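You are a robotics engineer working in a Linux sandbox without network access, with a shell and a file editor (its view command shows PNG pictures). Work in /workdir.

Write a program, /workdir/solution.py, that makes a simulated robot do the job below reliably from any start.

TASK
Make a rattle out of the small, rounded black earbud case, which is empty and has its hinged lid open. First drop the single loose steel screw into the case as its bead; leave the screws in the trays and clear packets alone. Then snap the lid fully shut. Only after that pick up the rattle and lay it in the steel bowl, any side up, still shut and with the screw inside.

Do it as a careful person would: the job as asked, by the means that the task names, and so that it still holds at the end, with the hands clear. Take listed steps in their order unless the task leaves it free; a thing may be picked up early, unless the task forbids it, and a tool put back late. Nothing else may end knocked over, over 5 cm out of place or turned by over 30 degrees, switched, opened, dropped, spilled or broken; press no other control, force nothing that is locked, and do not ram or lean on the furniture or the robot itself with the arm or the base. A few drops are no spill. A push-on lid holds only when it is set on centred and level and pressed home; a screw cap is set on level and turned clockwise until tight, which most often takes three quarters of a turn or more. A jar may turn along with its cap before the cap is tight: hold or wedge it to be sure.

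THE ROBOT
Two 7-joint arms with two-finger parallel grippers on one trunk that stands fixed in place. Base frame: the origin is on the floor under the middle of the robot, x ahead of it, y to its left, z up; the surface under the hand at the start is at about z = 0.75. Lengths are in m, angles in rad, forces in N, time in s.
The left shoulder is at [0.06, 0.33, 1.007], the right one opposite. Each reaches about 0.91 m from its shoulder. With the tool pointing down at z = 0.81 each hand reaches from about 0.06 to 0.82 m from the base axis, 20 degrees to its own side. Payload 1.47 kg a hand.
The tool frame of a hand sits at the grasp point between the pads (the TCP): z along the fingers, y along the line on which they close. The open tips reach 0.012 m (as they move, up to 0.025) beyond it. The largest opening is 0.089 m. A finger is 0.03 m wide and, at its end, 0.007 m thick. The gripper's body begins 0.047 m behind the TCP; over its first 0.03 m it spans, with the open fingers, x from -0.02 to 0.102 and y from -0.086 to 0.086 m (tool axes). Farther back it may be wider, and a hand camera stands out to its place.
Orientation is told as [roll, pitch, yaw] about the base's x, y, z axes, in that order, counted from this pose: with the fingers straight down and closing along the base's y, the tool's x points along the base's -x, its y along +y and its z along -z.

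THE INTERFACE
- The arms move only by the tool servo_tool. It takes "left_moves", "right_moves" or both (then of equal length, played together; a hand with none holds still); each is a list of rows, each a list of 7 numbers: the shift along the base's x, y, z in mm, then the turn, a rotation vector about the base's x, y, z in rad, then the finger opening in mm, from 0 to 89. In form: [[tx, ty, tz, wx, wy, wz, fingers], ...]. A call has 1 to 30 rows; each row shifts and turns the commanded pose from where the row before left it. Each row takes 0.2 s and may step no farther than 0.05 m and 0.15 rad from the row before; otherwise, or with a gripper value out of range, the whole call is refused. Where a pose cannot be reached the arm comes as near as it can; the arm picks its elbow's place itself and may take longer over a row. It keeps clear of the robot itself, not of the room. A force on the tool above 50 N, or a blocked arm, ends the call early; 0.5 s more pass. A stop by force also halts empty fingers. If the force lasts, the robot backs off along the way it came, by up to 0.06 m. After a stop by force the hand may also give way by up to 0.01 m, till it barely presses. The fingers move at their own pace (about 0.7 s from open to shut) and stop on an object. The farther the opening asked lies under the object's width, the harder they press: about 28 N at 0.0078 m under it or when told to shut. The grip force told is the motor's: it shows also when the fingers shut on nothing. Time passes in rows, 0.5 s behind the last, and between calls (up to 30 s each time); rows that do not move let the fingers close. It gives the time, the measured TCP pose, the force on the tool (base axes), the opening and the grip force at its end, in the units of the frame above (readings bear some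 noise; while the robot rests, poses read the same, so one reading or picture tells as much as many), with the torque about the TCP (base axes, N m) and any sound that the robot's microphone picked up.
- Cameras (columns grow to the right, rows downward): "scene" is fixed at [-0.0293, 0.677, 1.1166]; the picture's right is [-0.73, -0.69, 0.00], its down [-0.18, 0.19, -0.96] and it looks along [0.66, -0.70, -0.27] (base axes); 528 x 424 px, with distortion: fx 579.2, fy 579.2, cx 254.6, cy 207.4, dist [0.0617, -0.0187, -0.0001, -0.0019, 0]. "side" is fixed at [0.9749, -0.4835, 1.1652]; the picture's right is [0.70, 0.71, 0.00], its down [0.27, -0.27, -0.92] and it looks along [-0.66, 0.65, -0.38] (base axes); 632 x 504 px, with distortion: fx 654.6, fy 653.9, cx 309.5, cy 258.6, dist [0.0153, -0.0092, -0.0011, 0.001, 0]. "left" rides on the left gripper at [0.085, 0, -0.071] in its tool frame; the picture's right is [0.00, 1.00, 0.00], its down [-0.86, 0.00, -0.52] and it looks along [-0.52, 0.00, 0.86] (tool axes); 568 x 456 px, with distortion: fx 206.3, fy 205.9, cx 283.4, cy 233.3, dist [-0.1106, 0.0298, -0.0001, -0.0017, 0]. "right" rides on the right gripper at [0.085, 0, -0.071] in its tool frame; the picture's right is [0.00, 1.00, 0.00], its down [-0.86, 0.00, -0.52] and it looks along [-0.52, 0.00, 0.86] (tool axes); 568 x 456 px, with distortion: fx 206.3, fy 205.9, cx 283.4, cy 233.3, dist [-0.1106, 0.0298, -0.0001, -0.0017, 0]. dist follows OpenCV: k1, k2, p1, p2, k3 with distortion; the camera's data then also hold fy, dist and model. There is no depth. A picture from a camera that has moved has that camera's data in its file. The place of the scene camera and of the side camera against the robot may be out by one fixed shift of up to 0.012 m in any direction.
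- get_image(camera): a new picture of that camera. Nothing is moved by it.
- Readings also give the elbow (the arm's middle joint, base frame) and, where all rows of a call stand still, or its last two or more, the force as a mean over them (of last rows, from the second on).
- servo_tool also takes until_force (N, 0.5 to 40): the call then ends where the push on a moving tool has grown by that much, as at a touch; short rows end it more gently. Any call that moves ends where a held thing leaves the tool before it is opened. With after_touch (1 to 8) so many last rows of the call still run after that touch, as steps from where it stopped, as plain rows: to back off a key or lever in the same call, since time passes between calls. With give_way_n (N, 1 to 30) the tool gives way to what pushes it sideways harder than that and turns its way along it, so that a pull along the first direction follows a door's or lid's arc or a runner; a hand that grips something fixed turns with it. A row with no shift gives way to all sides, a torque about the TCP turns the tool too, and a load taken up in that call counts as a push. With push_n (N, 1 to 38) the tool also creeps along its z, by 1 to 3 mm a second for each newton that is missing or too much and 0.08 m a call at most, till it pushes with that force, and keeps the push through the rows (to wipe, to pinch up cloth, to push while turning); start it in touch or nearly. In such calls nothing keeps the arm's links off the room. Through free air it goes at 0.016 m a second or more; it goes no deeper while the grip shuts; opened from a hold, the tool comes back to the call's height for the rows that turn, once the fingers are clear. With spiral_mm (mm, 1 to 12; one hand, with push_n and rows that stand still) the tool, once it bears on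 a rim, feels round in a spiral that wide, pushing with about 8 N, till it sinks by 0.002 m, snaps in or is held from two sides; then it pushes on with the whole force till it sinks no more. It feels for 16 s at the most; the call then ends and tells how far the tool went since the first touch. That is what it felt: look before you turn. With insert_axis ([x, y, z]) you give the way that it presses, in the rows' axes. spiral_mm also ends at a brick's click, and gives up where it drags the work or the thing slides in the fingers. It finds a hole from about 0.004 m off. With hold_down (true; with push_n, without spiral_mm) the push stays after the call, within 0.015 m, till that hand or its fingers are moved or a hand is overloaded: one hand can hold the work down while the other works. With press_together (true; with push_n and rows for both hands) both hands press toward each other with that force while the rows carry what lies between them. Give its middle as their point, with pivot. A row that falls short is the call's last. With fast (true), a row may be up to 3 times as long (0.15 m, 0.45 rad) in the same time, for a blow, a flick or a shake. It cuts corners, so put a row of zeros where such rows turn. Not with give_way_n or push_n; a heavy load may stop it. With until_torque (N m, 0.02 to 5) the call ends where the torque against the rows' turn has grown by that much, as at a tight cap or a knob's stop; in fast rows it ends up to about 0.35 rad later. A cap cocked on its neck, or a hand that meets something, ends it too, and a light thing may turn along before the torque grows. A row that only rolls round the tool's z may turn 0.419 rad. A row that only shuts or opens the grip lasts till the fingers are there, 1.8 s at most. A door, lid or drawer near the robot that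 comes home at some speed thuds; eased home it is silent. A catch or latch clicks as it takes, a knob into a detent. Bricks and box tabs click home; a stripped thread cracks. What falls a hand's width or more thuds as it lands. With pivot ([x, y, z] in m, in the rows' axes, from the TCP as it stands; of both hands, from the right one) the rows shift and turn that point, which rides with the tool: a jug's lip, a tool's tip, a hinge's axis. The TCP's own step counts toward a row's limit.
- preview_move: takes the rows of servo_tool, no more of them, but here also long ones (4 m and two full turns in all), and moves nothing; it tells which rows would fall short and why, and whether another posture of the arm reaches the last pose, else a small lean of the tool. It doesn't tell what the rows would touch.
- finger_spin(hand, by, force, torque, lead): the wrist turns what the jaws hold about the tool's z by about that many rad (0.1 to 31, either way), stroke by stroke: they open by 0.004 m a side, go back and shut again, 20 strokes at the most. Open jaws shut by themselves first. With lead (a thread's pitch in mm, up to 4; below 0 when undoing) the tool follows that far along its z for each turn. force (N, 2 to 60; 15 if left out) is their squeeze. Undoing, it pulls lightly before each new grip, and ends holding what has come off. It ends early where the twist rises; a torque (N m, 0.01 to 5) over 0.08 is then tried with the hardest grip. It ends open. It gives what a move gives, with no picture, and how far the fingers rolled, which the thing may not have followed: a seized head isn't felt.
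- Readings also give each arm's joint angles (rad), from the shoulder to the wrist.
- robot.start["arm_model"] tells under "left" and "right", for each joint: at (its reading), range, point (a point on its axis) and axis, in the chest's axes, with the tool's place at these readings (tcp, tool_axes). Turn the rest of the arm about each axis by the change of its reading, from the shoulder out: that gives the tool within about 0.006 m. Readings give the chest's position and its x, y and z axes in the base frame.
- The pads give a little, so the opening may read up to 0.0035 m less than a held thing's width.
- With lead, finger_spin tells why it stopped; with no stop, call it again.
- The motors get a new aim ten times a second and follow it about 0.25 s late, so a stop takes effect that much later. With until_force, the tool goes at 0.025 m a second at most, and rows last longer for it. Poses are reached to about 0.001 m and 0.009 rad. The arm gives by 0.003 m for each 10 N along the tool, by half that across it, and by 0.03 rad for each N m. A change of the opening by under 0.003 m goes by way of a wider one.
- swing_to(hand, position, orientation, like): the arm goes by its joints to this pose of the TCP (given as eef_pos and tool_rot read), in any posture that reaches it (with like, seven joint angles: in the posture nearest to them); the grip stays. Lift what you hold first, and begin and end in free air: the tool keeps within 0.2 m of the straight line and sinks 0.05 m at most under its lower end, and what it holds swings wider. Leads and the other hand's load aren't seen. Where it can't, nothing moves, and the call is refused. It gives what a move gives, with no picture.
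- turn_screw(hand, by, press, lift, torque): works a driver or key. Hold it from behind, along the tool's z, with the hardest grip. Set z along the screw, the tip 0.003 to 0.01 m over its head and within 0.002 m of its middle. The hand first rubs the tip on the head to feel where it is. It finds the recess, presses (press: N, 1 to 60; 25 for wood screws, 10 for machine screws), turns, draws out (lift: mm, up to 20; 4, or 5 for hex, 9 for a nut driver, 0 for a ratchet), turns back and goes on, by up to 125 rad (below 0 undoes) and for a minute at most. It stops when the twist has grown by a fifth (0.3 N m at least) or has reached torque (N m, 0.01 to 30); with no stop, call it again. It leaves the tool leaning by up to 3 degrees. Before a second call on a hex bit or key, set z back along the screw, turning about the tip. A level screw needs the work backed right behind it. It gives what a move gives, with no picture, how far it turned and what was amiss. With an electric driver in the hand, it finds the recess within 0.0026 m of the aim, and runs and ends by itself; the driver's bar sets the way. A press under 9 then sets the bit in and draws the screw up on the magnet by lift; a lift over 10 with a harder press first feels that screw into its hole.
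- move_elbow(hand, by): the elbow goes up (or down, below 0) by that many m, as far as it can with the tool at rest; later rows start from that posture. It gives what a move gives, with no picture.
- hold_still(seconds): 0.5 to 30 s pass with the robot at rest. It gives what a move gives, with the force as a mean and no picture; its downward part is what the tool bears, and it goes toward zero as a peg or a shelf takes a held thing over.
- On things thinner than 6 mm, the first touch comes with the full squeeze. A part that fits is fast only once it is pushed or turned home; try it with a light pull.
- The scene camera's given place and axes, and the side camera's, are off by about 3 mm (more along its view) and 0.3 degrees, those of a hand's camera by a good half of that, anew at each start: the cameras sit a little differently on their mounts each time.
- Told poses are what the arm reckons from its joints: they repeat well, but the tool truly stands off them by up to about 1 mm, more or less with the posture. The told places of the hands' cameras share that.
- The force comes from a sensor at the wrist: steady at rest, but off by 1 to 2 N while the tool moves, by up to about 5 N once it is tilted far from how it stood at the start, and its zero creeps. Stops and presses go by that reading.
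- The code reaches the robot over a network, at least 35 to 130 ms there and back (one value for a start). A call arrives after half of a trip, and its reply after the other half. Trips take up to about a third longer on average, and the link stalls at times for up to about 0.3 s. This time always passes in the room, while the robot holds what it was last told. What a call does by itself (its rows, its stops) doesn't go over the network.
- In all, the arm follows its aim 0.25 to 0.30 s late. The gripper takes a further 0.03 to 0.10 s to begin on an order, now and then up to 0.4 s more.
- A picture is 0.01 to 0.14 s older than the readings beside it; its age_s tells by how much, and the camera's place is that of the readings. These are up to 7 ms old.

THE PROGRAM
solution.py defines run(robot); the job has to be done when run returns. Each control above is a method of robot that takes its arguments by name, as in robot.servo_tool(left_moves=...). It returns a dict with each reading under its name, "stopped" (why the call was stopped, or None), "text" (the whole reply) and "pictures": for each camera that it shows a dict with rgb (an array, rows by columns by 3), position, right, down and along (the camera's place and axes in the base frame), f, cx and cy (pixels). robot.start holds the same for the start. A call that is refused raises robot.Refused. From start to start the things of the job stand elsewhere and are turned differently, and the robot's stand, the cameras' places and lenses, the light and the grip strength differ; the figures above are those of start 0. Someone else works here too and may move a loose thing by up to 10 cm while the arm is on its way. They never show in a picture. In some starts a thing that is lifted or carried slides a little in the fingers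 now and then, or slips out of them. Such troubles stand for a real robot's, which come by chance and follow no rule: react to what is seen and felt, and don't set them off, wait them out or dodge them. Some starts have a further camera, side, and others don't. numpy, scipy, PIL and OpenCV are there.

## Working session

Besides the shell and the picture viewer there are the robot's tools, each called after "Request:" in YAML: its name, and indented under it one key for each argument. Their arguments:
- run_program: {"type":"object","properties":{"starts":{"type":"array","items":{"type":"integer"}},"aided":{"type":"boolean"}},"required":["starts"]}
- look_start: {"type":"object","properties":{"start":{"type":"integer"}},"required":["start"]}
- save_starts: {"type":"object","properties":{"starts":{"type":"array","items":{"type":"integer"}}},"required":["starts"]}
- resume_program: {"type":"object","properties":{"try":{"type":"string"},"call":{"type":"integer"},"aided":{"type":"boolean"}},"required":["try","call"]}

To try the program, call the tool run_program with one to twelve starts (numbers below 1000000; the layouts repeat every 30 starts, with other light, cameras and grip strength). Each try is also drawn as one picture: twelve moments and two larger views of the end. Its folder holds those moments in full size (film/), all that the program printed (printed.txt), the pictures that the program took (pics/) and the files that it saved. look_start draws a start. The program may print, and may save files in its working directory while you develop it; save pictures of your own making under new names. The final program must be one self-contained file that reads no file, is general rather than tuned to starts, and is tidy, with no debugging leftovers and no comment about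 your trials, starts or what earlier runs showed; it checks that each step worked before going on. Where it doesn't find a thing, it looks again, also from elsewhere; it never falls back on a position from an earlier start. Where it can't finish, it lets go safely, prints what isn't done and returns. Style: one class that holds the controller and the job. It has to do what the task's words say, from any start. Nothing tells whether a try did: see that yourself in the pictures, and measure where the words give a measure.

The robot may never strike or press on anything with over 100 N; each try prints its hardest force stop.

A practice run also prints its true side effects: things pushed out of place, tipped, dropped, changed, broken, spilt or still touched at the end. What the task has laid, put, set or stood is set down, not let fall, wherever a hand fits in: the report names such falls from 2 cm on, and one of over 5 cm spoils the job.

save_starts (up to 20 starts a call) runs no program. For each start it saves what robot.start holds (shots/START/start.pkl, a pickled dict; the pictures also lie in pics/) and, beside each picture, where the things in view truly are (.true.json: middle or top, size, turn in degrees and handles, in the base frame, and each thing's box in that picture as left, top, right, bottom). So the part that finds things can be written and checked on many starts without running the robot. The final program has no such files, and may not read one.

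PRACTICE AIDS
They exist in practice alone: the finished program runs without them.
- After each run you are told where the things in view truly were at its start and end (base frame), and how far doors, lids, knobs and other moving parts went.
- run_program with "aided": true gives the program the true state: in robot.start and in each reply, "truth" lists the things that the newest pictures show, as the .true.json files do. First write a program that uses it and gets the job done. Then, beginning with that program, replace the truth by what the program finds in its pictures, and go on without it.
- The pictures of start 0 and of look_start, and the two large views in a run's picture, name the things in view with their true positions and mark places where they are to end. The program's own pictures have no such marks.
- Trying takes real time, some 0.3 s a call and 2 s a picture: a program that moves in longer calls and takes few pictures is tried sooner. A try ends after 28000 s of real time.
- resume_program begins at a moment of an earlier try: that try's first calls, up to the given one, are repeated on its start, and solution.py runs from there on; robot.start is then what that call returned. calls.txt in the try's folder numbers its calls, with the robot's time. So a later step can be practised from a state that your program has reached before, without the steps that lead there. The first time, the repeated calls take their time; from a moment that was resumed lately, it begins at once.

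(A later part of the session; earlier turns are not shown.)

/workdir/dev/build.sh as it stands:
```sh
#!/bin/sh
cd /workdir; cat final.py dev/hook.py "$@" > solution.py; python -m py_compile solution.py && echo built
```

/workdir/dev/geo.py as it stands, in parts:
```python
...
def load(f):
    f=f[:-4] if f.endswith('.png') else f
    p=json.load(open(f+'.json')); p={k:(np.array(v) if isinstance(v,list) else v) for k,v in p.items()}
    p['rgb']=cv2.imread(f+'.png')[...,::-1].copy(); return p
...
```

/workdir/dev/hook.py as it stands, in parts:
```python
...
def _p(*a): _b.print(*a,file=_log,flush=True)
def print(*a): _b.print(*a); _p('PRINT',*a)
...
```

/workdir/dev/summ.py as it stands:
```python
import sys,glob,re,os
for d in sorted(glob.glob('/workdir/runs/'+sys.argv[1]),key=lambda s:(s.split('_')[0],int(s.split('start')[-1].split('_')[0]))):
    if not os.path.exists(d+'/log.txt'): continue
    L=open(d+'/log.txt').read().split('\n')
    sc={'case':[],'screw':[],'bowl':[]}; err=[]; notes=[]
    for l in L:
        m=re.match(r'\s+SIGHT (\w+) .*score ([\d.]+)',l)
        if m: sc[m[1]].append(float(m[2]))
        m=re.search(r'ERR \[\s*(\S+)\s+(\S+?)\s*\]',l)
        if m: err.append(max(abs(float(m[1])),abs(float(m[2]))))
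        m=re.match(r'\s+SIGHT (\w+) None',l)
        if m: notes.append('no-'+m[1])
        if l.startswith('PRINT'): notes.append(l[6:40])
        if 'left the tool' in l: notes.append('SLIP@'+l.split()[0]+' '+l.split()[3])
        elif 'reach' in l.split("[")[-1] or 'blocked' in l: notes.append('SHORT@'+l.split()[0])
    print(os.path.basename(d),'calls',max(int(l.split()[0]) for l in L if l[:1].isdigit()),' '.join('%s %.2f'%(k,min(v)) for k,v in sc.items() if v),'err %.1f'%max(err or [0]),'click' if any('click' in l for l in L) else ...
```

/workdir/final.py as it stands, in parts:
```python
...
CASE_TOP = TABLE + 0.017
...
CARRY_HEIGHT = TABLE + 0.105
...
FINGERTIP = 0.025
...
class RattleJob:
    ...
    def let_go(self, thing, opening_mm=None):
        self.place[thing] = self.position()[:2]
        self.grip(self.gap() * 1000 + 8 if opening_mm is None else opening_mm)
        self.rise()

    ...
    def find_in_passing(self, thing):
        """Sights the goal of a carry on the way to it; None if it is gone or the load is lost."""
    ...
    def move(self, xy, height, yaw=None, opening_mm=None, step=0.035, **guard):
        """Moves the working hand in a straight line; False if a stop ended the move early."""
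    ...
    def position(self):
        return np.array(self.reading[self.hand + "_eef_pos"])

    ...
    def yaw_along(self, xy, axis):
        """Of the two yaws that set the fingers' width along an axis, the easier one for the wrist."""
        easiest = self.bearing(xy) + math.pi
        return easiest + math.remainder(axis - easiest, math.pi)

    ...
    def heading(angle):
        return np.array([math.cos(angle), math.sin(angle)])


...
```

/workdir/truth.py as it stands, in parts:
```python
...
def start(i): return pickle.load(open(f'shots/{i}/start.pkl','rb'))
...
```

Request:
run_program:
  starts: [30,31,32,33,35,36,37,39,40,42]
  aided: true

```text
start 30: the program ran to its end; ended at 129 s after 72 calls; force stops 0; side effects: none; picture: runs/020_start30/film.png
truly, at the start (base frame, m): screw middle [0.532, 0.034, 0.752], turned 43.0 degrees; earbud case middle [0.599, -0.117, 0.76], turned -42.0 degrees; earbud case lid middle [0.62, -0.094, 0.789], turned to 100.0 degrees (shut 0.0, open 100.0); steel bowl middle [0.59, 0.33, 0.773], turned 149.0 degrees; black phone middle [0.699, -0.149, 0.759], turned -71.0 degrees; blanking plate middle [0.654, 0.024, 0.768], turned 180.0 degrees; green bottle cap middle [0.691, -0.038, 0.762], turned -90.0 degrees; jute sacking middle [0.724, -0.344, 0.76], its own corners [[0.522, -0.115, 0.753], [0.619, -0.646, 0.752], [0.949, -0.586, 0.754], [0.846, -0.077, 0.754]], 70% lying open; fennel sachet middle [0.705, -0.039, 0.754], its own corners [[0.664, -0.004, 0.754], [0.664, -0.074, 0.754], [0.745, -0.074, 0.754], [0.745, -0.004, 0.754]], 100% lying open
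truly, at the end (base frame, m): screw middle [0.594, 0.321, 0.765], turned 157.0 degrees; earbud case middle [0.59, 0.332, 0.764], turned 91.0 degrees; earbud case lid middle [0.591, 0.332, 0.778], turned to -0.0 degrees (shut 0.0, open 100.0); steel bowl middle [0.59, 0.33, 0.773], turned 149.0 degrees; jute sacking middle [0.723, -0.344, 0.76], its own corners [[0.521, -0.113, 0.753], [0.619, -0.646, 0.752], [0.949, -0.586, 0.754], [0.846, -0.077, 0.754]], 70% lying open; clear wrapper middle [0.734, 0.425, 0.754], its own corners [[0.763, 0.368, 0.752], [0.78, 0.467, 0.752], [0.71, 0.483, 0.755], [0.685, 0.386, 0.752]], 98% lying open
truly, parts that move: earbud case lid turns from 0 (shut) to 100 (open) degrees: 100 at the start, -0 to 100 on the way, -0 at the end; piano switch rocker turns from 0 (shut) to 10 (open) degrees: 0 at the start, 0 to 0 on the way, 0 at the end
The rattle lies shut in the bowl.

start 31: the program ran to its end; ended at 137 s after 78 calls; force stops 0; side effects: none; picture: runs/020_start31/film.png
truly, at the start (base frame, m): screw middle [0.35, 0.04, 0.752], turned -75.0 degrees; earbud case middle [0.499, -0.067, 0.76], turned -42.0 degrees; earbud case lid middle [0.52, -0.044, 0.789], turned to 100.0 degrees (shut 0.0, open 100.0); steel bowl middle [0.392, 0.191, 0.773], turned 43.0 degrees; blanking plate middle [0.554, 0.074, 0.768], turned 180.0 degrees; blanking plate middle [0.618, 0.085, 0.782], turned -97.0 degrees; blanking plate middle [0.603, 0.077, 0.766], turned 37.0 degrees; blanking plate middle [0.606, 0.05, 0.765], turned -180.0 degrees; green bottle cap middle [0.591, 0.012, 0.762], turned -90.0 degrees; blanking plate middle [0.642, 0.089, 0.764], turned -97.0 degrees; fennel sachet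 middle [0.605, 0.011, 0.754], its own corners [[0.564, 0.046, 0.754], [0.564, -0.024, 0.754], [0.645, -0.024, 0.754], [0.645, 0.046, 0.754]], 100% lying open; blanking plate middle [0.676, 0.061, 0.774], turned 152.0 degrees; socket insert middle [0.671, 0.072, 0.76], turned 7.0 degrees; black phone middle [0.599, -0.099, 0.759], turned -71.0 degrees; piano switch rocker middle [0.729, 0.273, 0.771], turned to 0.0 degrees (shut 0.0, open 10.0); wrapped piano switch middle [0.729, 0.273, 0.761], turned 105.0 degrees
truly, at the end (base frame, m): screw middle [0.467, 0.193, 0.765], turned 0.0 degrees; earbud case middle [0.467, 0.203, 0.764], turned 91.0 degrees; earbud case lid middle [0.468, 0.203, 0.778], turned to -0.0 degrees (shut 0.0, open 100.0); steel bowl middle [0.467, 0.202, 0.773], turned 50.0 degrees; jute sacking middle [0.624, -0.294, 0.76], its own corners [[0.421, -0.063, 0.753], [0.519, -0.596, 0.752], [0.849, -0.536, 0.754], [0.746, -0.027, 0.754]], 70% lying open
truly, parts that move: earbud case lid turns from 0 (shut) to 100 (open) degrees: 100 at the start, -0 to 100 on the way, -0 at the end; piano switch rocker turns from 0 (shut) to 10 (open) degrees: 0 at the start, 0 to 0 on the way, 0 at the end
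The rattle lies shut in the bowl.

start 32: the program ran to its end; ended at 144 s after 74 calls; force stops 0; side effects: none; picture: runs/020_start32/film.png
truly, at the start (base frame, m): screw middle [0.379, 0.029, 0.752], turned 18.0 degrees; earbud case middle [0.549, -0.117, 0.76], turned -42.0 degrees; earbud case lid middle [0.57, -0.094, 0.789], turned to 100.0 degrees (shut 0.0, open 100.0); steel bowl middle [0.482, 0.218, 0.773], turned -146.0 degrees; blanking plate middle [0.604, 0.024, 0.768], turned 180.0 degrees; blanking plate middle [0.668, 0.035, 0.782], turned -97.0 degrees; blanking plate middle [0.653, 0.027, 0.766], turned 37.0 degrees; blanking plate middle [0.656, 0.0, 0.765], turned -180.0 degrees; green bottle cap middle [0.641, -0.038, 0.762], turned -90.0 degrees; blanking plate middle [0.692, 0.039, 0.764], turned -97.0 degrees; fennel sachet middle [0.655, -0.039, 0.754], its own corners [[0.614, -0.004, 0.754], [0.614, -0.074, 0.754], [0.695, -0.074, 0.754], [0.695, -0.004, 0.754]], 100% lying open; black phone middle [0.649, -0.149, 0.759], turned -71.0 degrees; blanking plate middle [0.726, 0.011, 0.774], turned 152.0 degrees; socket insert middle [0.721, 0.022, 0.76], turned 7.0 degrees; jute sacking middle [0.674, -0.344, 0.76], its own corners [[0.472, -0.115, 0.753], [0.569, -0.646, 0.752], [0.899, -0.586, 0.754], [0.796, -0.077, 0.754]], 70% lying open; piano switch rocker middle [0.779, 0.223, 0.771], turned to 0.0 degrees (shut 0.0, open 10.0)
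truly, at the end (base frame, m): screw middle [0.481, 0.208, 0.765], turned 1.0 degrees; earbud case middle [0.482, 0.219, 0.764], turned 94.0 degrees; earbud case lid middle [0.483, 0.219, 0.778], turned to -0.0 degrees (shut 0.0, open 100.0); steel bowl middle [0.482, 0.218, 0.773], turned -146.0 degrees; jute sacking middle [0.673, -0.344, 0.76], its own corners [[0.471, -0.113, 0.753], [0.569, -0.646, 0.752], [0.899, -0.586, 0.754], [0.796, -0.077, 0.754]], 70% lying open; clear wrapper middle [0.684, 0.425, 0.754], its own corners [[0.713, 0.368, 0.752], [0.73, 0.467, 0.752], [0.66, 0.483, 0.755], [0.635, 0.386, 0.752]], 98% lying open
truly, parts that move: earbud case lid turns from 0 (shut) to 100 (open) degrees: 100 at the start, -0 to 100 on the way, -0 at the end; piano switch rocker turns from 0 (shut) to 10 (open) degrees: 0 at the start, 0 to 0 on the way, 0 at the end
The rattle lies shut in the bowl.

start 33: the program ran to its end; ended at 134 s after 68 calls; force stops 0; side effects: none; picture: runs/020_start33/film.png
truly, at the start (base frame, m): screw middle [0.58, 0.004, 0.752], turned 98.0 degrees; earbud case middle [0.549, -0.067, 0.76], turned -42.0 degrees; earbud case lid middle [0.57, -0.044, 0.789], turned to 100.0 degrees (shut 0.0, open 100.0); steel bowl middle [0.439, 0.16, 0.773], turned -106.0 degrees; blanking plate middle [0.604, 0.074, 0.768], turned 180.0 degrees; blanking plate middle [0.668, 0.085, 0.782], turned -97.0 degrees; blanking plate middle [0.653, 0.077, 0.766], turned 37.0 degrees; blanking plate middle [0.656, 0.05, 0.765], turned -180.0 degrees; green bottle cap middle [0.641, 0.012, 0.762], turned -90.0 degrees; blanking plate middle [0.692, 0.089, 0.764], turned -97.0 degrees; fennel sachet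 middle [0.655, 0.011, 0.754], its own corners [[0.614, 0.046, 0.754], [0.614, -0.024, 0.754], [0.695, -0.024, 0.754], [0.695, 0.046, 0.754]], 100% lying open; blanking plate middle [0.726, 0.061, 0.774], turned 152.0 degrees; socket insert middle [0.721, 0.072, 0.76], turned 7.0 degrees; black phone middle [0.649, -0.099, 0.759], turned -71.0 degrees; jute sacking middle [0.674, -0.294, 0.76], its own corners [[0.472, -0.065, 0.753], [0.569, -0.596, 0.752], [0.899, -0.536, 0.754], [0.796, -0.027, 0.754]], 70% lying open; piano switch rocker middle [0.779, 0.273, 0.771], turned to 0.0 degrees (shut 0.0, open 10.0)
truly, at the end (base frame, m): screw middle [0.446, 0.153, 0.765], turned -169.0 degrees; earbud case middle [0.44, 0.16, 0.764], turned 116.0 degrees; earbud case lid middle [0.441, 0.16, 0.778], turned to -0.0 degrees (shut 0.0, open 100.0); steel bowl middle [0.439, 0.16, 0.773], turned -106.0 degrees; clear wrapper middle [0.684, 0.475, 0.754], its own corners [[0.713, 0.418, 0.752], [0.73, 0.517, 0.752], [0.66, 0.533, 0.755], [0.635, 0.436, 0.752]], 98% lying open; jute sacking middle [0.674, -0.294, 0.76], its own corners [[0.471, -0.063, 0.753], [0.569, -0.596, 0.752], [0.899, -0.536, 0.754], [0.796, -0.027, 0.754]], 70% lying open; green card scrap middle [0.66, 0.584, 0.753], its own corners [[0.631, 0.6, 0.753], [0.666, 0.551, 0.753], [0.689, 0.568, 0.752], [0.654, 0.616, 0.754]], 100% lying open
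truly, parts that move: earbud case lid turns from 0 (shut) to 100 (open) degrees: 100 at the start, -0 to 100 on the way, -0 at the end; piano switch rocker turns from 0 (shut) to 10 (open) degrees: 0 at the start, 0 to 0 on the way, 0 at the end; piano switch rocker turns from 0 (shut) to 10 (open) degrees: 0 at the start, 0 to 0 on the way, 0 at the end; piano switch rocker turns from 0 (shut) to 10 (open) degrees: -0 at the start, -0 to -0 on the way, -0 at the end
The rattle lies shut in the bowl.

start 35: the program ran to its end; ended at 125 s after 68 calls; force stops 0; side effects: none; picture: runs/020_start35/film.png
truly, at the start (base frame, m): screw middle [0.35, 0.082, 0.752], turned -8.0 degrees; earbud case middle [0.499, -0.167, 0.76], turned -42.0 degrees; earbud case lid middle [0.52, -0.144, 0.789], turned to 100.0 degrees (shut 0.0, open 100.0); steel bowl middle [0.445, 0.21, 0.773], turned -86.0 degrees; blanking plate middle [0.554, -0.026, 0.768], turned 180.0 degrees; blanking plate middle [0.618, -0.015, 0.782], turned -97.0 degrees; blanking plate middle [0.603, -0.023, 0.766], turned 37.0 degrees; jute sacking middle [0.624, -0.394, 0.76], its own corners [[0.422, -0.165, 0.753], [0.518, -0.696, 0.752], [0.849, -0.636, 0.754], [0.746, -0.127, 0.754]], 70% lying open; black phone middle [0.599, -0.199, 0.759], turned -71.0 degrees; blanking plate middle [0.606, -0.05, 0.765], turned -180.0 degrees; blanking plate middle [0.642, -0.011, 0.764], turned -97.0 degrees; green bottle cap middle [0.591, -0.088, 0.762], turned -90.0 degrees; piano switch rocker middle [0.729, 0.173, 0.771], turned to 0.0 degrees (shut 0.0, open 10.0); blanking plate middle [0.676, -0.039, 0.774], turned 152.0 degrees; socket insert middle [0.671, -0.028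, 0.76], turned 7.0 degrees; clear switch sleeve middle [0.724, 0.192, 0.761], its own corners [[0.76, 0.141, 0.762], [0.728, 0.256, 0.759], [0.689, 0.246, 0.759], [0.719, 0.129, 0.762]], 83% lying open
truly, at the end (base frame, m): screw middle [0.445, 0.204, 0.765], turned 18.0 degrees; earbud case middle [0.444, 0.212, 0.764], turned 98.0 degrees; earbud case lid middle [0.445, 0.212, 0.778], turned to 0.0 degrees (shut 0.0, open 100.0); steel bowl middle [0.445, 0.21, 0.773], turned -86.0 degrees; green card scrap middle [0.61, 0.484, 0.753], its own corners [[0.581, 0.5, 0.753], [0.616, 0.451, 0.753], [0.639, 0.468, 0.752], [0.604, 0.516, 0.754]], 100% lying open; jute sacking middle [0.623, -0.394, 0.76], its own corners [[0.42, -0.163, 0.753], [0.519, -0.696, 0.752], [0.849, -0.636, 0.754], [0.746, -0.127, 0.754]], 70% lying open; clear wrapper middle [0.634, 0.375, 0.754], its own corners [[0.663, 0.318, 0.752], [0.68, 0.417, 0.752], [0.61, 0.433, 0.755], [0.585, 0.336, 0.752]], 98% lying open; black phone middle [0.6, -0.2, 0.759], turned -70.0 degrees; clear wrapper middle [0.698, 0.561, 0.755], its own corners [[0.652, 0.536, 0.752], [0.726, 0.518, 0.764], [0.745, 0.582, 0.752], [0.667, 0.605, 0.754]], 95% lying open
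truly, parts that move: earbud case lid turns from 0 (shut) to 100 (open) degrees: 100 at the start, -0 to 100 on the way, 0 at the end; piano switch rocker turns from 0 (shut) to 10 (open) degrees: 0 at the start, 0 to 0 on the way, 0 at the end
The rattle lies shut in the bowl.

start 36: the program ran to its end; ended at 116 s after 68 calls; force stops 0; side effects: none; picture: runs/020_start36/film.png
truly, at the start (base frame, m): screw middle [0.394, -0.306, 0.752], turned 65.0 degrees; earbud case middle [0.549, -0.167, 0.76], turned -42.0 degrees; earbud case lid middle [0.57, -0.144, 0.789], turned to 100.0 degrees (shut 0.0, open 100.0); steel bowl middle [0.554, 0.101, 0.773], turned -26.0 degrees; blanking plate middle [0.604, -0.026, 0.768], turned 180.0 degrees; blanking plate middle [0.668, -0.015, 0.782], turned -97.0 degrees; blanking plate middle [0.653, -0.023, 0.766], turned 37.0 degrees; blanking plate middle [0.656, -0.05, 0.765], turned -180.0 degrees; blanking plate middle [0.692, -0.011, 0.764], turned -97.0 degrees; green bottle cap middle [0.641, -0.088, 0.762], turned -90.0 degrees; fennel sachet middle [0.655, -0.089, 0.754], its own corners [[0.614, -0.054, 0.754], [0.614, -0.124, 0.754], [0.695, -0.124, 0.754], [0.695, -0.054, 0.754]], 100% lying open; blanking plate middle [0.726, -0.039, 0.774], turned 152.0 degrees; socket insert middle [0.721, -0.028, 0.76], turned 7.0 degrees; piano switch rocker middle [0.779, 0.173, 0.771], turned to 0.0 degrees (shut 0.0, open 10.0); wrapped piano switch middle [0.779, 0.173, 0.761], turned 105.0 degrees; clear switch sleeve middle [0.774, 0.192, 0.761], its own corners [[0.81, 0.141, 0.762], [0.778, 0.256, 0.759], [0.739, 0.246, 0.759], [0.769, 0.129, 0.762]], 83% lying open
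truly, at the end (base frame, m): screw middle [0.558, 0.093, 0.765], turned 180.0 degrees; earbud case middle [0.554, 0.103, 0.764], turned 89.0 degrees; earbud case lid middle [0.555, 0.103, 0.778], turned to 0.0 degrees (shut 0.0, open 100.0); steel bowl middle [0.554, 0.101, 0.773], turned -26.0 degrees; green card scrap middle [0.66, 0.484, 0.753], its own corners [[0.631, 0.5, 0.753], [0.666, 0.451, 0.753], [0.689, 0.468, 0.752], [0.654, 0.516, 0.754]], 100% lying open; jute sacking middle [0.673, -0.394, 0.76], its own corners [[0.471, -0.163, 0.753], [0.568, -0.696, 0.752], [0.899, -0.636, 0.754], [0.796, -0.127, 0.754]], 70% lying open; clear wrapper middle [0.684, 0.375, 0.754], its own corners [[0.713, 0.318, 0.752], [0.73, 0.417, 0.752], [0.66, 0.433, 0.755], [0.635, 0.336, 0.752]], 98% lying open; black phone middle [0.65, -0.2, 0.759], turned -70.0 degrees
truly, parts that move: earbud case lid turns from 0 (shut) to 100 (open) degrees: 100 at the start, -0 to 100 on the way, 0 at the end; piano switch rocker turns from 0 (shut) to 10 (open) degrees: 0 at the start, 0 to 0 on the way, 0 at the end
The rattle lies shut in the bowl.

start 37: the program ran to its end; ended at 141 s after 72 calls; force stops 0; side effects: none; picture: runs/020_start37/film.png
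truly, at the start (base frame, m): screw middle [0.465, 0.048, 0.752], turned 177.0 degrees; earbud case middle [0.499, -0.117, 0.76], turned -42.0 degrees; earbud case lid middle [0.52, -0.094, 0.789], turned to 100.0 degrees (shut 0.0, open 100.0); steel bowl middle [0.501, 0.288, 0.773], turned 126.0 degrees; black phone middle [0.599, -0.149, 0.759], turned -71.0 degrees; green bottle cap middle [0.591, -0.038, 0.762], turned -90.0 degrees; fennel sachet middle [0.605, -0.039, 0.754], its own corners [[0.564, -0.004, 0.754], [0.564, -0.074, 0.754], [0.645, -0.074, 0.754], [0.645, -0.004, 0.754]], 100% lying open; jute sacking middle [0.624, -0.344, 0.76], its own corners [[0.422, -0.115, 0.753], [0.519, -0.646, 0.752], [0.849, -0.586, 0.754], [0.746, -0.077, 0.754]], 70% lying open; blanking plate middle [0.554, 0.024, 0.768], turned 180.0 degrees; blanking plate middle [0.606, 0.0, 0.765], turned -180.0 degrees; small oil bottle middle [0.703, -0.104, 0.765], turned 111.0 degrees; blanking plate middle [0.603, 0.027, 0.766], turned 37.0 degrees; blanking plate middle [0.618, 0.035, 0.782], turned -97.0 degrees; oil bottle cap middle [0.724, -0.095, 0.766], turned 111.0 degrees; blanking plate middle [0.676, 0.011, 0.774], turned 152.0 degrees; blanking plate middle [0.642, 0.039, 0.764], turned -97.0 degrees
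truly, at the end (base frame, m): screw middle [0.505, 0.279, 0.765], turned 178.0 degrees; earbud case middle [0.502, 0.29, 0.764], turned 90.0 degrees; earbud case lid middle [0.503, 0.29, 0.778], turned to -0.0 degrees (shut 0.0, open 100.0); steel bowl middle [0.501, 0.288, 0.773], turned 126.0 degrees; jute sacking middle [0.623, -0.344, 0.76], its own corners [[0.42, -0.113, 0.753], [0.519, -0.646, 0.752], [0.849, -0.586, 0.754], [0.746, -0.077, 0.754]], 70% lying open; clear wrapper middle [0.634, 0.425, 0.754], its own corners [[0.663, 0.368, 0.752], [0.68, 0.467, 0.752], [0.61, 0.483, 0.755], [0.585, 0.386, 0.752]], 98% lying open; black phone middle [0.6, -0.15, 0.759], turned -70.0 degrees
truly, parts that move: earbud case lid turns from 0 (shut) to 100 (open) degrees: 100 at the start, -0 to 100 on the way, -0 at the end; piano switch rocker turns from 0 (shut) to 10 (open) degrees: 0 at the start, 0 to 0 on the way, 0 at the end
The rattle lies shut in the bowl.

start 39: the program ran to its end; ended at 131 s after 72 calls; force stops 0; side effects: none; picture: runs/020_start39/film.png
truly, at the start (base frame, m): screw middle [0.441, -0.189, 0.752], turned -10.0 degrees; earbud case middle [0.549, -0.117, 0.76], turned -42.0 degrees; earbud case lid middle [0.57, -0.094, 0.789], turned to 100.0 degrees (shut 0.0, open 100.0); steel bowl middle [0.552, 0.264, 0.773], turned -71.0 degrees; jute sacking middle [0.674, -0.344, 0.76], its own corners [[0.472, -0.115, 0.753], [0.569, -0.646, 0.752], [0.899, -0.586, 0.754], [0.796, -0.077, 0.754]], 70% lying open; black phone middle [0.649, -0.149, 0.759], turned -71.0 degrees; small oil bottle middle [0.753, -0.104, 0.765], turned 111.0 degrees; blanking plate middle [0.604, 0.024, 0.768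], turned 180.0 degrees; green bottle cap middle [0.641, -0.038, 0.762], turned -90.0 degrees; fennel sachet middle [0.655, -0.039, 0.754], its own corners [[0.614, -0.004, 0.754], [0.614, -0.074, 0.754], [0.695, -0.074, 0.754], [0.695, -0.004, 0.754]], 100% lying open; oil bottle cap middle [0.774, -0.095, 0.766], turned 111.0 degrees; blanking plate middle [0.668, 0.035, 0.782], turned -97.0 degrees; blanking plate middle [0.653, 0.027, 0.766], turned 37.0 degrees; blanking plate middle [0.656, 0.0, 0.765], turned -180.0 degrees; pink string middle [0.772, -0.059, 0.754]
truly, at the end (base frame, m): screw middle [0.553, 0.256, 0.765], turned 34.0 degrees; earbud case middle [0.553, 0.266, 0.764], turned 90.0 degrees; earbud case lid middle [0.553, 0.266, 0.778], turned to -0.0 degrees (shut 0.0, open 100.0); steel bowl middle [0.552, 0.264, 0.773], turned -71.0 degrees; jute sacking middle [0.673, -0.344, 0.76], its own corners [[0.471, -0.113, 0.753], [0.569, -0.646, 0.752], [0.899, -0.586, 0.754], [0.796, -0.077, 0.754]], 70% lying open; clear wrapper middle [0.684, 0.425, 0.754], its own corners [[0.713, 0.368, 0.752], [0.73, 0.467, 0.752], [0.66, 0.483, 0.755], [0.635, 0.386, 0.752]], 98% lying open
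truly, parts that move: earbud case lid turns from 0 (shut) to 100 (open) degrees: 100 at the start, -0 to 100 on the way, -0 at the end; piano switch rocker turns from 0 (shut) to 10 (open) degrees: 0 at the start, 0 to 0 on the way, 0 at the end
The rattle lies shut in the bowl.

start 40: the program ran to its end; ended at 134 s after 68 calls; force stops 0; side effects: none; picture: runs/020_start40/film.png
truly, at the start (base frame, m): screw middle [0.46, -0.059, 0.752], turned -151.0 degrees; earbud case middle [0.499, -0.167, 0.76], turned -42.0 degrees; earbud case lid middle [0.52, -0.144, 0.789], turned to 100.0 degrees (shut 0.0, open 100.0); steel bowl middle [0.482, 0.086, 0.773], turned 100.0 degrees; blanking plate middle [0.554, -0.026, 0.768], turned 180.0 degrees; blanking plate middle [0.618, -0.015, 0.782], turned -97.0 degrees; blanking plate middle [0.603, -0.023, 0.766], turned 37.0 degrees; blanking plate middle [0.606, -0.05, 0.765], turned -180.0 degrees; blanking plate middle [0.642, -0.011, 0.764], turned -97.0 degrees; green bottle cap middle [0.591, -0.088, 0.762], turned -90.0 degrees; blanking plate middle [0.676, -0.039, 0.774], turned 152.0 degrees; fennel sachet middle [0.605, -0.089, 0.754], its own corners [[0.564, -0.054, 0.754], [0.564, -0.124, 0.754], [0.645, -0.124, 0.754], [0.645, -0.054, 0.754]], 100% lying open; socket insert middle [0.671, -0.028, 0.76], turned 7.0 degrees; piano switch rocker middle [0.729, 0.173, 0.771], turned to 0.0 degrees (shut 0.0, open 10.0); wrapped piano switch middle [0.729, 0.173, 0.761], turned 105.0 degrees; clear switch sleeve middle [0.724, 0.192, 0.761], its own corners [[0.76, 0.141, 0.762], [0.728, 0.256, 0.759], [0.689, 0.246, 0.759], [0.719, 0.129, 0.762]], 83% lying open
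truly, at the end (base frame, m): screw middle [0.486, 0.078, 0.765], turned -177.0 degrees; earbud case middle [0.482, 0.089, 0.764], turned 94.0 degrees; earbud case lid middle [0.483, 0.089, 0.778], turned to -0.0 degrees (shut 0.0, open 100.0); steel bowl middle [0.482, 0.086, 0.773], turned 100.0 degrees; jute sacking middle [0.623, -0.394, 0.76], its own corners [[0.42, -0.162, 0.753], [0.519, -0.696, 0.752], [0.849, -0.636, 0.754], [0.746, -0.127, 0.754]], 70% lying open; green card scrap middle [0.61, 0.484, 0.753], its own corners [[0.581, 0.5, 0.753], [0.616, 0.451, 0.753], [0.639, 0.468, 0.752], [0.604, 0.516, 0.754]], 100% lying open; clear wrapper middle [0.634, 0.375, 0.754], its own corners [[0.663, 0.318, 0.752], [0.68, 0.417, 0.752], [0.61, 0.433, 0.755], [0.585, 0.336, 0.752]], 98% lying open; black phone middle [0.6, -0.2, 0.759], turned -70.0 degrees; clear wrapper middle [0.698, 0.561, 0.755], its own corners [[0.652, 0.536, 0.752], [0.726, 0.518, 0.764], [0.745, 0.582, 0.752], [0.667, 0.605, 0.754]], 95% lying open
truly, parts that move: earbud case lid turns from 0 (shut) to 100 (open) degrees: 100 at the start, -0 to 100 on the way, -0 at the end; piano switch rocker turns from 0 (shut) to 10 (open) degrees: 0 at the start, 0 to 0 on the way, 0 at the end
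The rattle lies shut in the bowl.

start 42: the program ran to its end; ended at 131 s after 77 calls; force stops 0; side effects: none; picture: runs/020_start42/film.png
truly, at the start (base frame, m): screw middle [0.386, 0.097, 0.752], turned -168.0 degrees; earbud case middle [0.549, -0.117, 0.76], turned -42.0 degrees; earbud case lid middle [0.57, -0.094, 0.789], turned to 100.0 degrees (shut 0.0, open 100.0); steel bowl middle [0.489, 0.241, 0.773], turned 16.0 degrees; blanking plate middle [0.604, 0.024, 0.768], turned 180.0 degrees; blanking plate middle [0.668, 0.035, 0.782], turned -97.0 degrees; black phone middle [0.649, -0.149, 0.759], turned -71.0 degrees; blanking plate middle [0.653, 0.027, 0.766], turned 37.0 degrees; blanking plate middle [0.656, 0.0, 0.765], turned -180.0 degrees; green bottle cap middle [0.641, -0.038, 0.762], turned -90.0 degrees; blanking plate middle [0.692, 0.039, 0.764], turned -97.0 degrees; fennel sachet middle [0.655, -0.039, 0.754], its own corners [[0.614, -0.004, 0.754], [0.614, -0.074, 0.754], [0.695, -0.074, 0.754], [0.695, -0.004, 0.754]], 100% lying open; jute sacking middle [0.674, -0.344, 0.76], its own corners [[0.472, -0.115, 0.753], [0.569, -0.646, 0.752], [0.899, -0.586, 0.754], [0.796, -0.077, 0.754]], 70% lying open; blanking plate middle [0.726, 0.011, 0.774], turned 152.0 degrees; socket insert middle [0.721, 0.022, 0.76], turned 7.0 degrees; small oil bottle middle [0.753, -0.104, 0.765], turned 111.0 degrees
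truly, at the end (base frame, m): screw middle [0.515, 0.302, 0.765], turned 162.0 degrees; earbud case middle [0.51, 0.313, 0.764], turned 96.0 degrees; earbud case lid middle [0.511, 0.313, 0.778], turned to -0.0 degrees (shut 0.0, open 100.0); steel bowl middle [0.507, 0.312, 0.773], turned 17.0 degrees; jute sacking middle [0.674, -0.344, 0.76], its own corners [[0.471, -0.113, 0.753], [0.569, -0.646, 0.752], [0.899, -0.586, 0.754], [0.796, -0.077, 0.754]], 70% lying open; clear wrapper middle [0.684, 0.425, 0.754], its own corners [[0.713, 0.368, 0.752], [0.73, 0.467, 0.752], [0.66, 0.483, 0.755], [0.635, 0.386, 0.752]], 98% lying open
truly, parts that move: earbud case lid turns from 0 (shut) to 100 (open) degrees: 100 at the start, -0 to 100 on the way, -0 at the end; piano switch rocker turns from 0 (shut) to 10 (open) degrees: 0 at the start, 0 to 0 on the way, 0 at the end
The rattle lies shut in the bowl.
```

```bash
cd /workdir; python dev/summ.py '020*'; cp final.py dev/final_v4.py
```

```text
020_start30 calls 72 case 0.83 screw 30.58 bowl 0.63 err 2.0 click ['hold 27', 'in u-12 v-4 z0.761 y-42', 'The rattle lies shut in the bowl.']
020_start31 calls 78 case 0.78 screw 29.70 bowl 0.53 err 2.7 click ['hold 27', 'in u-10 v1 z0.761 y-42', 'no-bowl', 'The rattle lies shut in the bowl.']
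020_start32 calls 74 case 0.80 screw 20.48 bowl 0.62 err 3.0 click ['hold 27', 'in u-11 v2 z0.761 y-42', 'The rattle lies shut in the bowl.']
020_start33 calls 68 case 0.80 screw 22.34 bowl 0.65 err 3.9 click ['hold 20', 'in u-9 v-2 z0.761 y-42', 'The rattle lies shut in the bowl.']
020_start35 calls 68 case 0.83 screw 15.07 bowl 0.61 err 2.5 click ['hold 27', 'in u-9 v1 z0.761 y-42', 'The rattle lies shut in the bowl.']
020_start36 calls 68 case 0.81 screw 23.34 bowl 0.62 err 2.0 click ['hold 27', 'in u-11 v-3 z0.761 y-42', 'The rattle lies shut in the bowl.']
020_start37 calls 72 case 0.80 screw 15.68 bowl 0.60 err 3.5 click ['hold 27', 'in u-12 v-4 z0.761 y-42', 'The rattle lies shut in the bowl.']
020_start39 calls 72 case 0.81 screw 12.43 bowl 0.60 err 3.5 click ['hold 27', 'in u-10 v-1 z0.761 y-42', 'The rattle lies shut in the bowl.']
020_start40 calls 68 case 0.82 screw 24.37 bowl 0.62 err 3.3 click ['hold 27', 'in u-12 v-4 z0.761 y-42', 'The rattle lies shut in the bowl.']
020_start42 calls 77 case 0.78 screw 15.95 bowl 0.60 err 7.0 click ['hold 27', 'in u-12 v-4 z0.762 y-42', 'The rattle lies shut in the bowl.']
```

View /workdir/runs/020_start31/film.png

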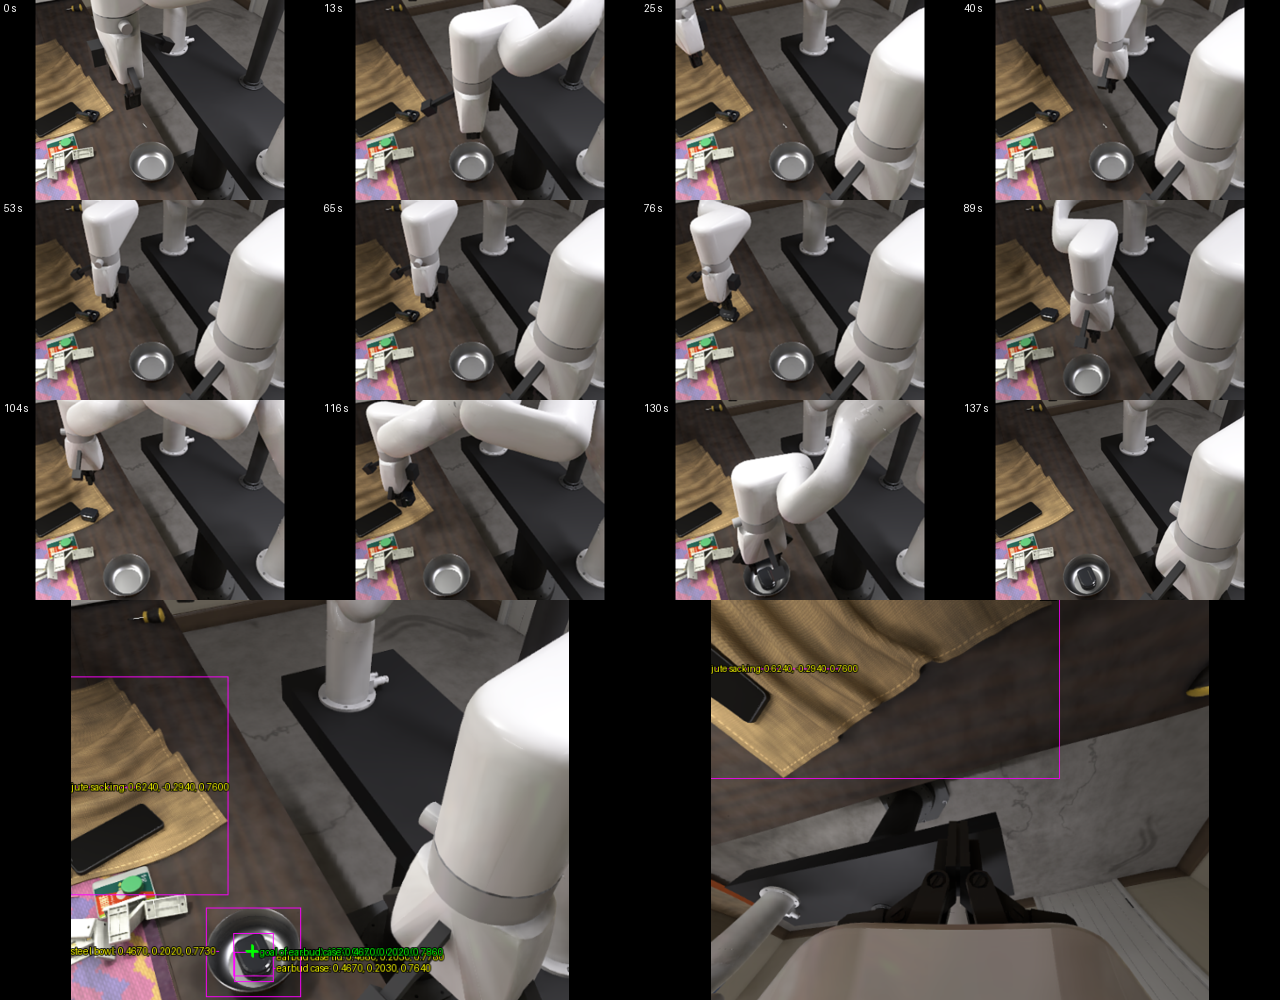

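```bash
cd /workdir && python - <<'E'
import pickle,numpy as np
P=[];J=[]
for s in range(30):
    d=pickle.load(open(f'shots/{s}/start.pkl','rb'))
    P.append([*d['left_eef_pos'],*d['left_tool_rot'],*d['right_eef_pos'],*d['right_tool_rot']]); J.append(d['left_joint angles']+d['right_joint angles'])
np.set_printoptions(precision=2,suppress=True,linewidth=200)
for A in (np.array(P),np.array(J)): print(A.min(0));print(A.max(0))
E
cat > dev/x10.py <<'E'
import random
MAX_STEPS=30
class _X(_Dev):
    todo=None; k=0
    def drop_screw(s,hold):
        T=s.robot.T; c=np.array(T['earbud case']['centre'][:2]); a=math.radians(T['earbud case']['yaw']); u,v=s.heading(a),s.heading(a+math.pi/2)
        if s.todo is None:
            random.seed(int(s.position()[0]*1e5)); s.todo=[(-10.8,-4,0),(0,-4,90),(-3,-17,0),(-23,-3,90),(-14,-12,45),(-10.8,-12,90)]; random.shuffle(s.todo)
        if not s.todo: return super().drop_screw(hold)
        case=s.find_in_passing('case'); s.empty_case=case
        q=s.todo.pop(0); xy=c+0.001*(q[0]*u+q[1]*v)
        s.move(xy,CARRY_HEIGHT,s.yaw_along(xy,a+math.radians(q[2])+hold.turn)); s.move(xy,CASE_TOP+FINGERTIP+0.020);s.move(xy,CASE_TOP+FINGERTIP+0.003,step=0.004,until_force=2)
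        s.let_go('screw',hold.loose); s.robot.get_image(camera='scene'); t=T['screw']; d=t['centre'][:2]-c
        _p('RES',q,'uv %.0f %.0f'%(1000*d@u,1000*d@v),t['centre'],'rel yaw %.0f'%((t['yaw']-math.degrees(a))%180),t.get('tilt'))
    def drag_screw(s,screw,direction):
        a=np.array(s.robot.T['screw']['centre']); super().drag_screw(screw,direction); s.robot.get_image(camera='scene')
        _p('RES slide %.0f'%math.degrees(direction),np.round(1000*(s.robot.T['screw']['centre']-a)))
_JOB=_X
E
sh dev/build.sh dev/x10.py
```

```text
[ 0.37  0.04  0.99 -0.   -0.   -0.    0.39 -0.43  0.98 -0.   -0.   -0.  ]
[ 0.49  0.24  1.09  0.    0.    0.    0.6  -0.16  1.09  0.    0.    0.  ]
[ 0.37 -0.5  -1.17  1.83 -0.48  1.16 -2.71 -1.09 -0.84 -1.54  1.61 -0.74  1.19 -2.78]
[ 1.58  0.03  0.09  2.24  0.01  1.47 -2.42  1.96  0.74  1.45  2.25  0.18  1.67  2.85]
built
```

Request:
run_program:
  starts: [6,36,66,96]
  aided: true

```text
start 6: the program ran to its end; ended at 118 s after 69 calls; force stops 0; side effects: none; picture: runs/021_start6/film.png
truly, at the start (base frame, m): screw middle [0.394, -0.306, 0.752], turned 65.0 degrees; earbud case middle [0.549, -0.167, 0.76], turned -42.0 degrees; earbud case lid middle [0.57, -0.144, 0.789], turned to 100.0 degrees (shut 0.0, open 100.0); steel bowl middle [0.554, 0.101, 0.773], turned -26.0 degrees; jute sacking middle [0.674, -0.394, 0.76], its own corners [[0.472, -0.165, 0.753], [0.568, -0.696, 0.752], [0.899, -0.636, 0.754], [0.796, -0.127, 0.754]], 70% lying open; black phone middle [0.649, -0.199, 0.759], turned -71.0 degrees; blanking plate middle [0.604, -0.026, 0.768], turned 180.0 degrees; blanking plate middle [0.668, -0.015, 0.782], turned -97.0 degrees; blanking plate middle [0.653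, -0.023, 0.766], turned 37.0 degrees; blanking plate middle [0.656, -0.05, 0.765], turned -180.0 degrees; green bottle cap middle [0.641, -0.088, 0.762], turned -90.0 degrees; blanking plate middle [0.692, -0.011, 0.764], turned -97.0 degrees; fennel sachet middle [0.655, -0.089, 0.754], its own corners [[0.614, -0.054, 0.754], [0.614, -0.124, 0.754], [0.695, -0.124, 0.754], [0.695, -0.054, 0.754]], 100% lying open
truly, at the end (base frame, m): screw middle [0.558, 0.095, 0.765], turned -44.0 degrees; earbud case middle [0.555, 0.105, 0.764], turned 88.0 degrees; earbud case lid middle [0.555, 0.105, 0.778], turned to -0.0 degrees (shut 0.0, open 100.0); steel bowl middle [0.554, 0.101, 0.773], turned -26.0 degrees; green card scrap middle [0.66, 0.484, 0.753], its own corners [[0.631, 0.5, 0.753], [0.666, 0.451, 0.753], [0.689, 0.468, 0.752], [0.654, 0.516, 0.754]], 100% lying open; jute sacking middle [0.673, -0.394, 0.76], its own corners [[0.47, -0.163, 0.753], [0.568, -0.696, 0.752], [0.899, -0.636, 0.754], [0.796, -0.127, 0.754]], 70% lying open; clear wrapper middle [0.684, 0.375, 0.754], its own corners [[0.713, 0.318, 0.752], [0.73, 0.417, 0.752], [0.66, 0.433, 0.755], [0.635, 0.336, 0.752]], 98% lying open; black phone middle [0.65, -0.2, 0.759], turned -70.0 degrees
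truly, parts that move: earbud case lid turns from 0 (shut) to 100 (open) degrees: 100 at the start, -0 to 100 on the way, -0 at the end; piano switch rocker turns from 0 (shut) to 10 (open) degrees: 0 at the start, 0 to 0 on the way, 0 at the end
The rattle lies shut in the bowl.

start 36: the program ran to its end; ended at 145 s after 87 calls; force stops 0; side effects: none; picture: runs/021_start36/film.png
truly, at the start (base frame, m): screw middle [0.394, -0.306, 0.752], turned 65.0 degrees; earbud case middle [0.549, -0.167, 0.76], turned -42.0 degrees; earbud case lid middle [0.57, -0.144, 0.789], turned to 100.0 degrees (shut 0.0, open 100.0); steel bowl middle [0.554, 0.101, 0.773], turned -26.0 degrees; blanking plate middle [0.604, -0.026, 0.768], turned 180.0 degrees; blanking plate middle [0.668, -0.015, 0.782], turned -97.0 degrees; blanking plate middle [0.653, -0.023, 0.766], turned 37.0 degrees; blanking plate middle [0.656, -0.05, 0.765], turned -180.0 degrees; blanking plate middle [0.692, -0.011, 0.764], turned -97.0 degrees; green bottle cap middle [0.641, -0.088, 0.762], turned -90.0 degrees; fennel sachet middle [0.655, -0.089, 0.754], its own corners [[0.614, -0.054, 0.754], [0.614, -0.124, 0.754], [0.695, -0.124, 0.754], [0.695, -0.054, 0.754]], 100% lying open; blanking plate middle [0.726, -0.039, 0.774], turned 152.0 degrees; socket insert middle [0.721, -0.028, 0.76], turned 7.0 degrees; piano switch rocker middle [0.779, 0.173, 0.771], turned to 0.0 degrees (shut 0.0, open 10.0); wrapped piano switch middle [0.779, 0.173, 0.761], turned 105.0 degrees; clear switch sleeve middle [0.774, 0.192, 0.761], its own corners [[0.81, 0.141, 0.762], [0.778, 0.256, 0.759], [0.739, 0.246, 0.759], [0.769, 0.129, 0.762]], 83% lying open
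truly, at the end (base frame, m): screw middle [0.554, 0.091, 0.765], turned 176.0 degrees; earbud case middle [0.553, 0.101, 0.764], turned 88.0 degrees; earbud case lid middle [0.553, 0.101, 0.778], turned to 0.0 degrees (shut 0.0, open 100.0); steel bowl middle [0.554, 0.101, 0.773], turned -26.0 degrees; green card scrap middle [0.66, 0.484, 0.753], its own corners [[0.631, 0.5, 0.753], [0.666, 0.451, 0.753], [0.689, 0.468, 0.752], [0.654, 0.516, 0.754]], 100% lying open; jute sacking middle [0.673, -0.394, 0.76], its own corners [[0.471, -0.163, 0.753], [0.569, -0.696, 0.752], [0.899, -0.636, 0.754], [0.796, -0.127, 0.754]], 70% lying open; clear wrapper middle [0.684, 0.375, 0.754], its own corners [[0.713, 0.318, 0.752], [0.73, 0.417, 0.752], [0.66, 0.433, 0.755], [0.635, 0.336, 0.752]], 98% lying open; black phone middle [0.65, -0.2, 0.759], turned -70.0 degrees
truly, parts that move: earbud case lid turns from 0 (shut) to 100 (open) degrees: 100 at the start, -0 to 100 on the way, 0 at the end; piano switch rocker turns from 0 (shut) to 10 (open) degrees: 0 at the start, 0 to 0 on the way, 0 at the end
The rattle lies shut in the bowl.

start 66: the program ran to its end; ended at 144 s after 92 calls; force stops 0; side effects: none; picture: runs/021_start66/film.png
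truly, at the start (base frame, m): screw middle [0.394, -0.306, 0.752], turned 65.0 degrees; earbud case middle [0.549, -0.167, 0.76], turned -42.0 degrees; earbud case lid middle [0.57, -0.144, 0.789], turned to 100.0 degrees (shut 0.0, open 100.0); steel bowl middle [0.554, 0.101, 0.773], turned -26.0 degrees; blanking plate middle [0.604, -0.026, 0.768], turned 180.0 degrees; blanking plate middle [0.668, -0.015, 0.782], turned -97.0 degrees; blanking plate middle [0.653, -0.023, 0.766], turned 37.0 degrees; blanking plate middle [0.656, -0.05, 0.765], turned -180.0 degrees; black phone middle [0.649, -0.199, 0.759], turned -71.0 degrees; jute sacking middle [0.674, -0.394, 0.76], its own corners [[0.472, -0.165, 0.753], [0.568, -0.696, 0.752], [0.899, -0.636, 0.754], [0.796, -0.127, 0.754]], 70% lying open; blanking plate middle [0.692, -0.011, 0.764], turned -97.0 degrees; green bottle cap middle [0.641, -0.088, 0.762], turned -90.0 degrees; fennel sachet middle [0.655, -0.089, 0.754], its own corners [[0.614, -0.054, 0.754], [0.614, -0.124, 0.754], [0.695, -0.124, 0.754], [0.695, -0.054, 0.754]], 100% lying open; blanking plate middle [0.726, -0.039, 0.774], turned 152.0 degrees; socket insert middle [0.721, -0.028, 0.76], turned 7.0 degrees; piano switch rocker middle [0.779, 0.173, 0.771], turned to 0.0 degrees (shut 0.0, open 10.0)
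truly, at the end (base frame, m): screw middle [0.476, 0.06, 0.765], turned 50.0 degrees; earbud case middle [0.473, 0.069, 0.764], turned 108.0 degrees; earbud case lid middle [0.474, 0.07, 0.778], turned to -0.0 degrees (shut 0.0, open 100.0); steel bowl middle [0.476, 0.066, 0.773], turned -30.0 degrees; green card scrap middle [0.66, 0.484, 0.753], its own corners [[0.631, 0.5, 0.753], [0.666, 0.451, 0.753], [0.689, 0.468, 0.752], [0.654, 0.516, 0.754]], 100% lying open; jute sacking middle [0.673, -0.394, 0.76], its own corners [[0.471, -0.162, 0.753], [0.569, -0.696, 0.752], [0.899, -0.636, 0.754], [0.796, -0.127, 0.754]], 70% lying open; clear wrapper middle [0.684, 0.375, 0.754], its own corners [[0.713, 0.318, 0.752], [0.73, 0.417, 0.752], [0.66, 0.433, 0.755], [0.635, 0.336, 0.752]], 98% lying open; black phone middle [0.651, -0.2, 0.759], turned -69.0 degrees
truly, parts that move: earbud case lid turns from 0 (shut) to 100 (open) degrees: 100 at the start, -0 to 100 on the way, -0 at the end; piano switch rocker turns from 0 (shut) to 10 (open) degrees: 0 at the start, 0 to 0 on the way, 0 at the end
The rattle lies shut in the bowl.

start 96: the program ran to its end; ended at 178 s after 116 calls; force stops 0; side effects: none; picture: runs/021_start96/film.png
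truly, at the start (base frame, m): screw middle [0.394, -0.306, 0.752], turned 65.0 degrees; earbud case middle [0.549, -0.167, 0.76], turned -42.0 degrees; earbud case lid middle [0.57, -0.144, 0.789], turned to 100.0 degrees (shut 0.0, open 100.0); steel bowl middle [0.554, 0.101, 0.773], turned -26.0 degrees; blanking plate middle [0.604, -0.026, 0.768], turned 180.0 degrees; blanking plate middle [0.668, -0.015, 0.782], turned -97.0 degrees; blanking plate middle [0.653, -0.023, 0.766], turned 37.0 degrees; blanking plate middle [0.656, -0.05, 0.765], turned -180.0 degrees; green bottle cap middle [0.641, -0.088, 0.762], turned -90.0 degrees; blanking plate middle [0.692, -0.011, 0.764], turned -97.0 degrees; fennel sachet middle [0.655, -0.089, 0.754], its own corners [[0.614, -0.054, 0.754], [0.614, -0.124, 0.754], [0.695, -0.124, 0.754], [0.695, -0.054, 0.754]], 100% lying open; blanking plate middle [0.726, -0.039, 0.774], turned 152.0 degrees; socket insert middle [0.721, -0.028, 0.76], turned 7.0 degrees; black phone middle [0.649, -0.199, 0.759], turned -71.0 degrees; piano switch rocker middle [0.779, 0.173, 0.771], turned to 0.0 degrees (shut 0.0, open 10.0); wrapped piano switch middle [0.779, 0.173, 0.761], turned 105.0 degrees
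truly, at the end (base frame, m): screw middle [0.536, -0.184, 0.77], turned 146.0 degrees; earbud case middle [0.55, -0.169, 0.76], turned -39.0 degrees; earbud case lid middle [0.57, -0.146, 0.789], turned to 100.0 degrees (shut 0.0, open 100.0); steel bowl middle [0.554, 0.101, 0.773], turned -26.0 degrees; jute sacking middle [0.674, -0.394, 0.76], its own corners [[0.472, -0.165, 0.753], [0.568, -0.696, 0.752], [0.899, -0.636, 0.754], [0.796, -0.127, 0.754]], 70% lying open; black phone middle [0.651, -0.2, 0.759], turned -70.0 degrees
truly, parts that move: earbud case lid turns from 0 (shut) to 100 (open) degrees: 100 at the start, 100 to 100 on the way, 100 at the end; piano switch rocker turns from 0 (shut) to 10 (open) degrees: 0 at the start, 0 to 0 on the way, 0 at the end
Stopped: the screw was not found.
Not done: the screw is not in the case; the lid is not shut; the rattle is not in the bowl.
```

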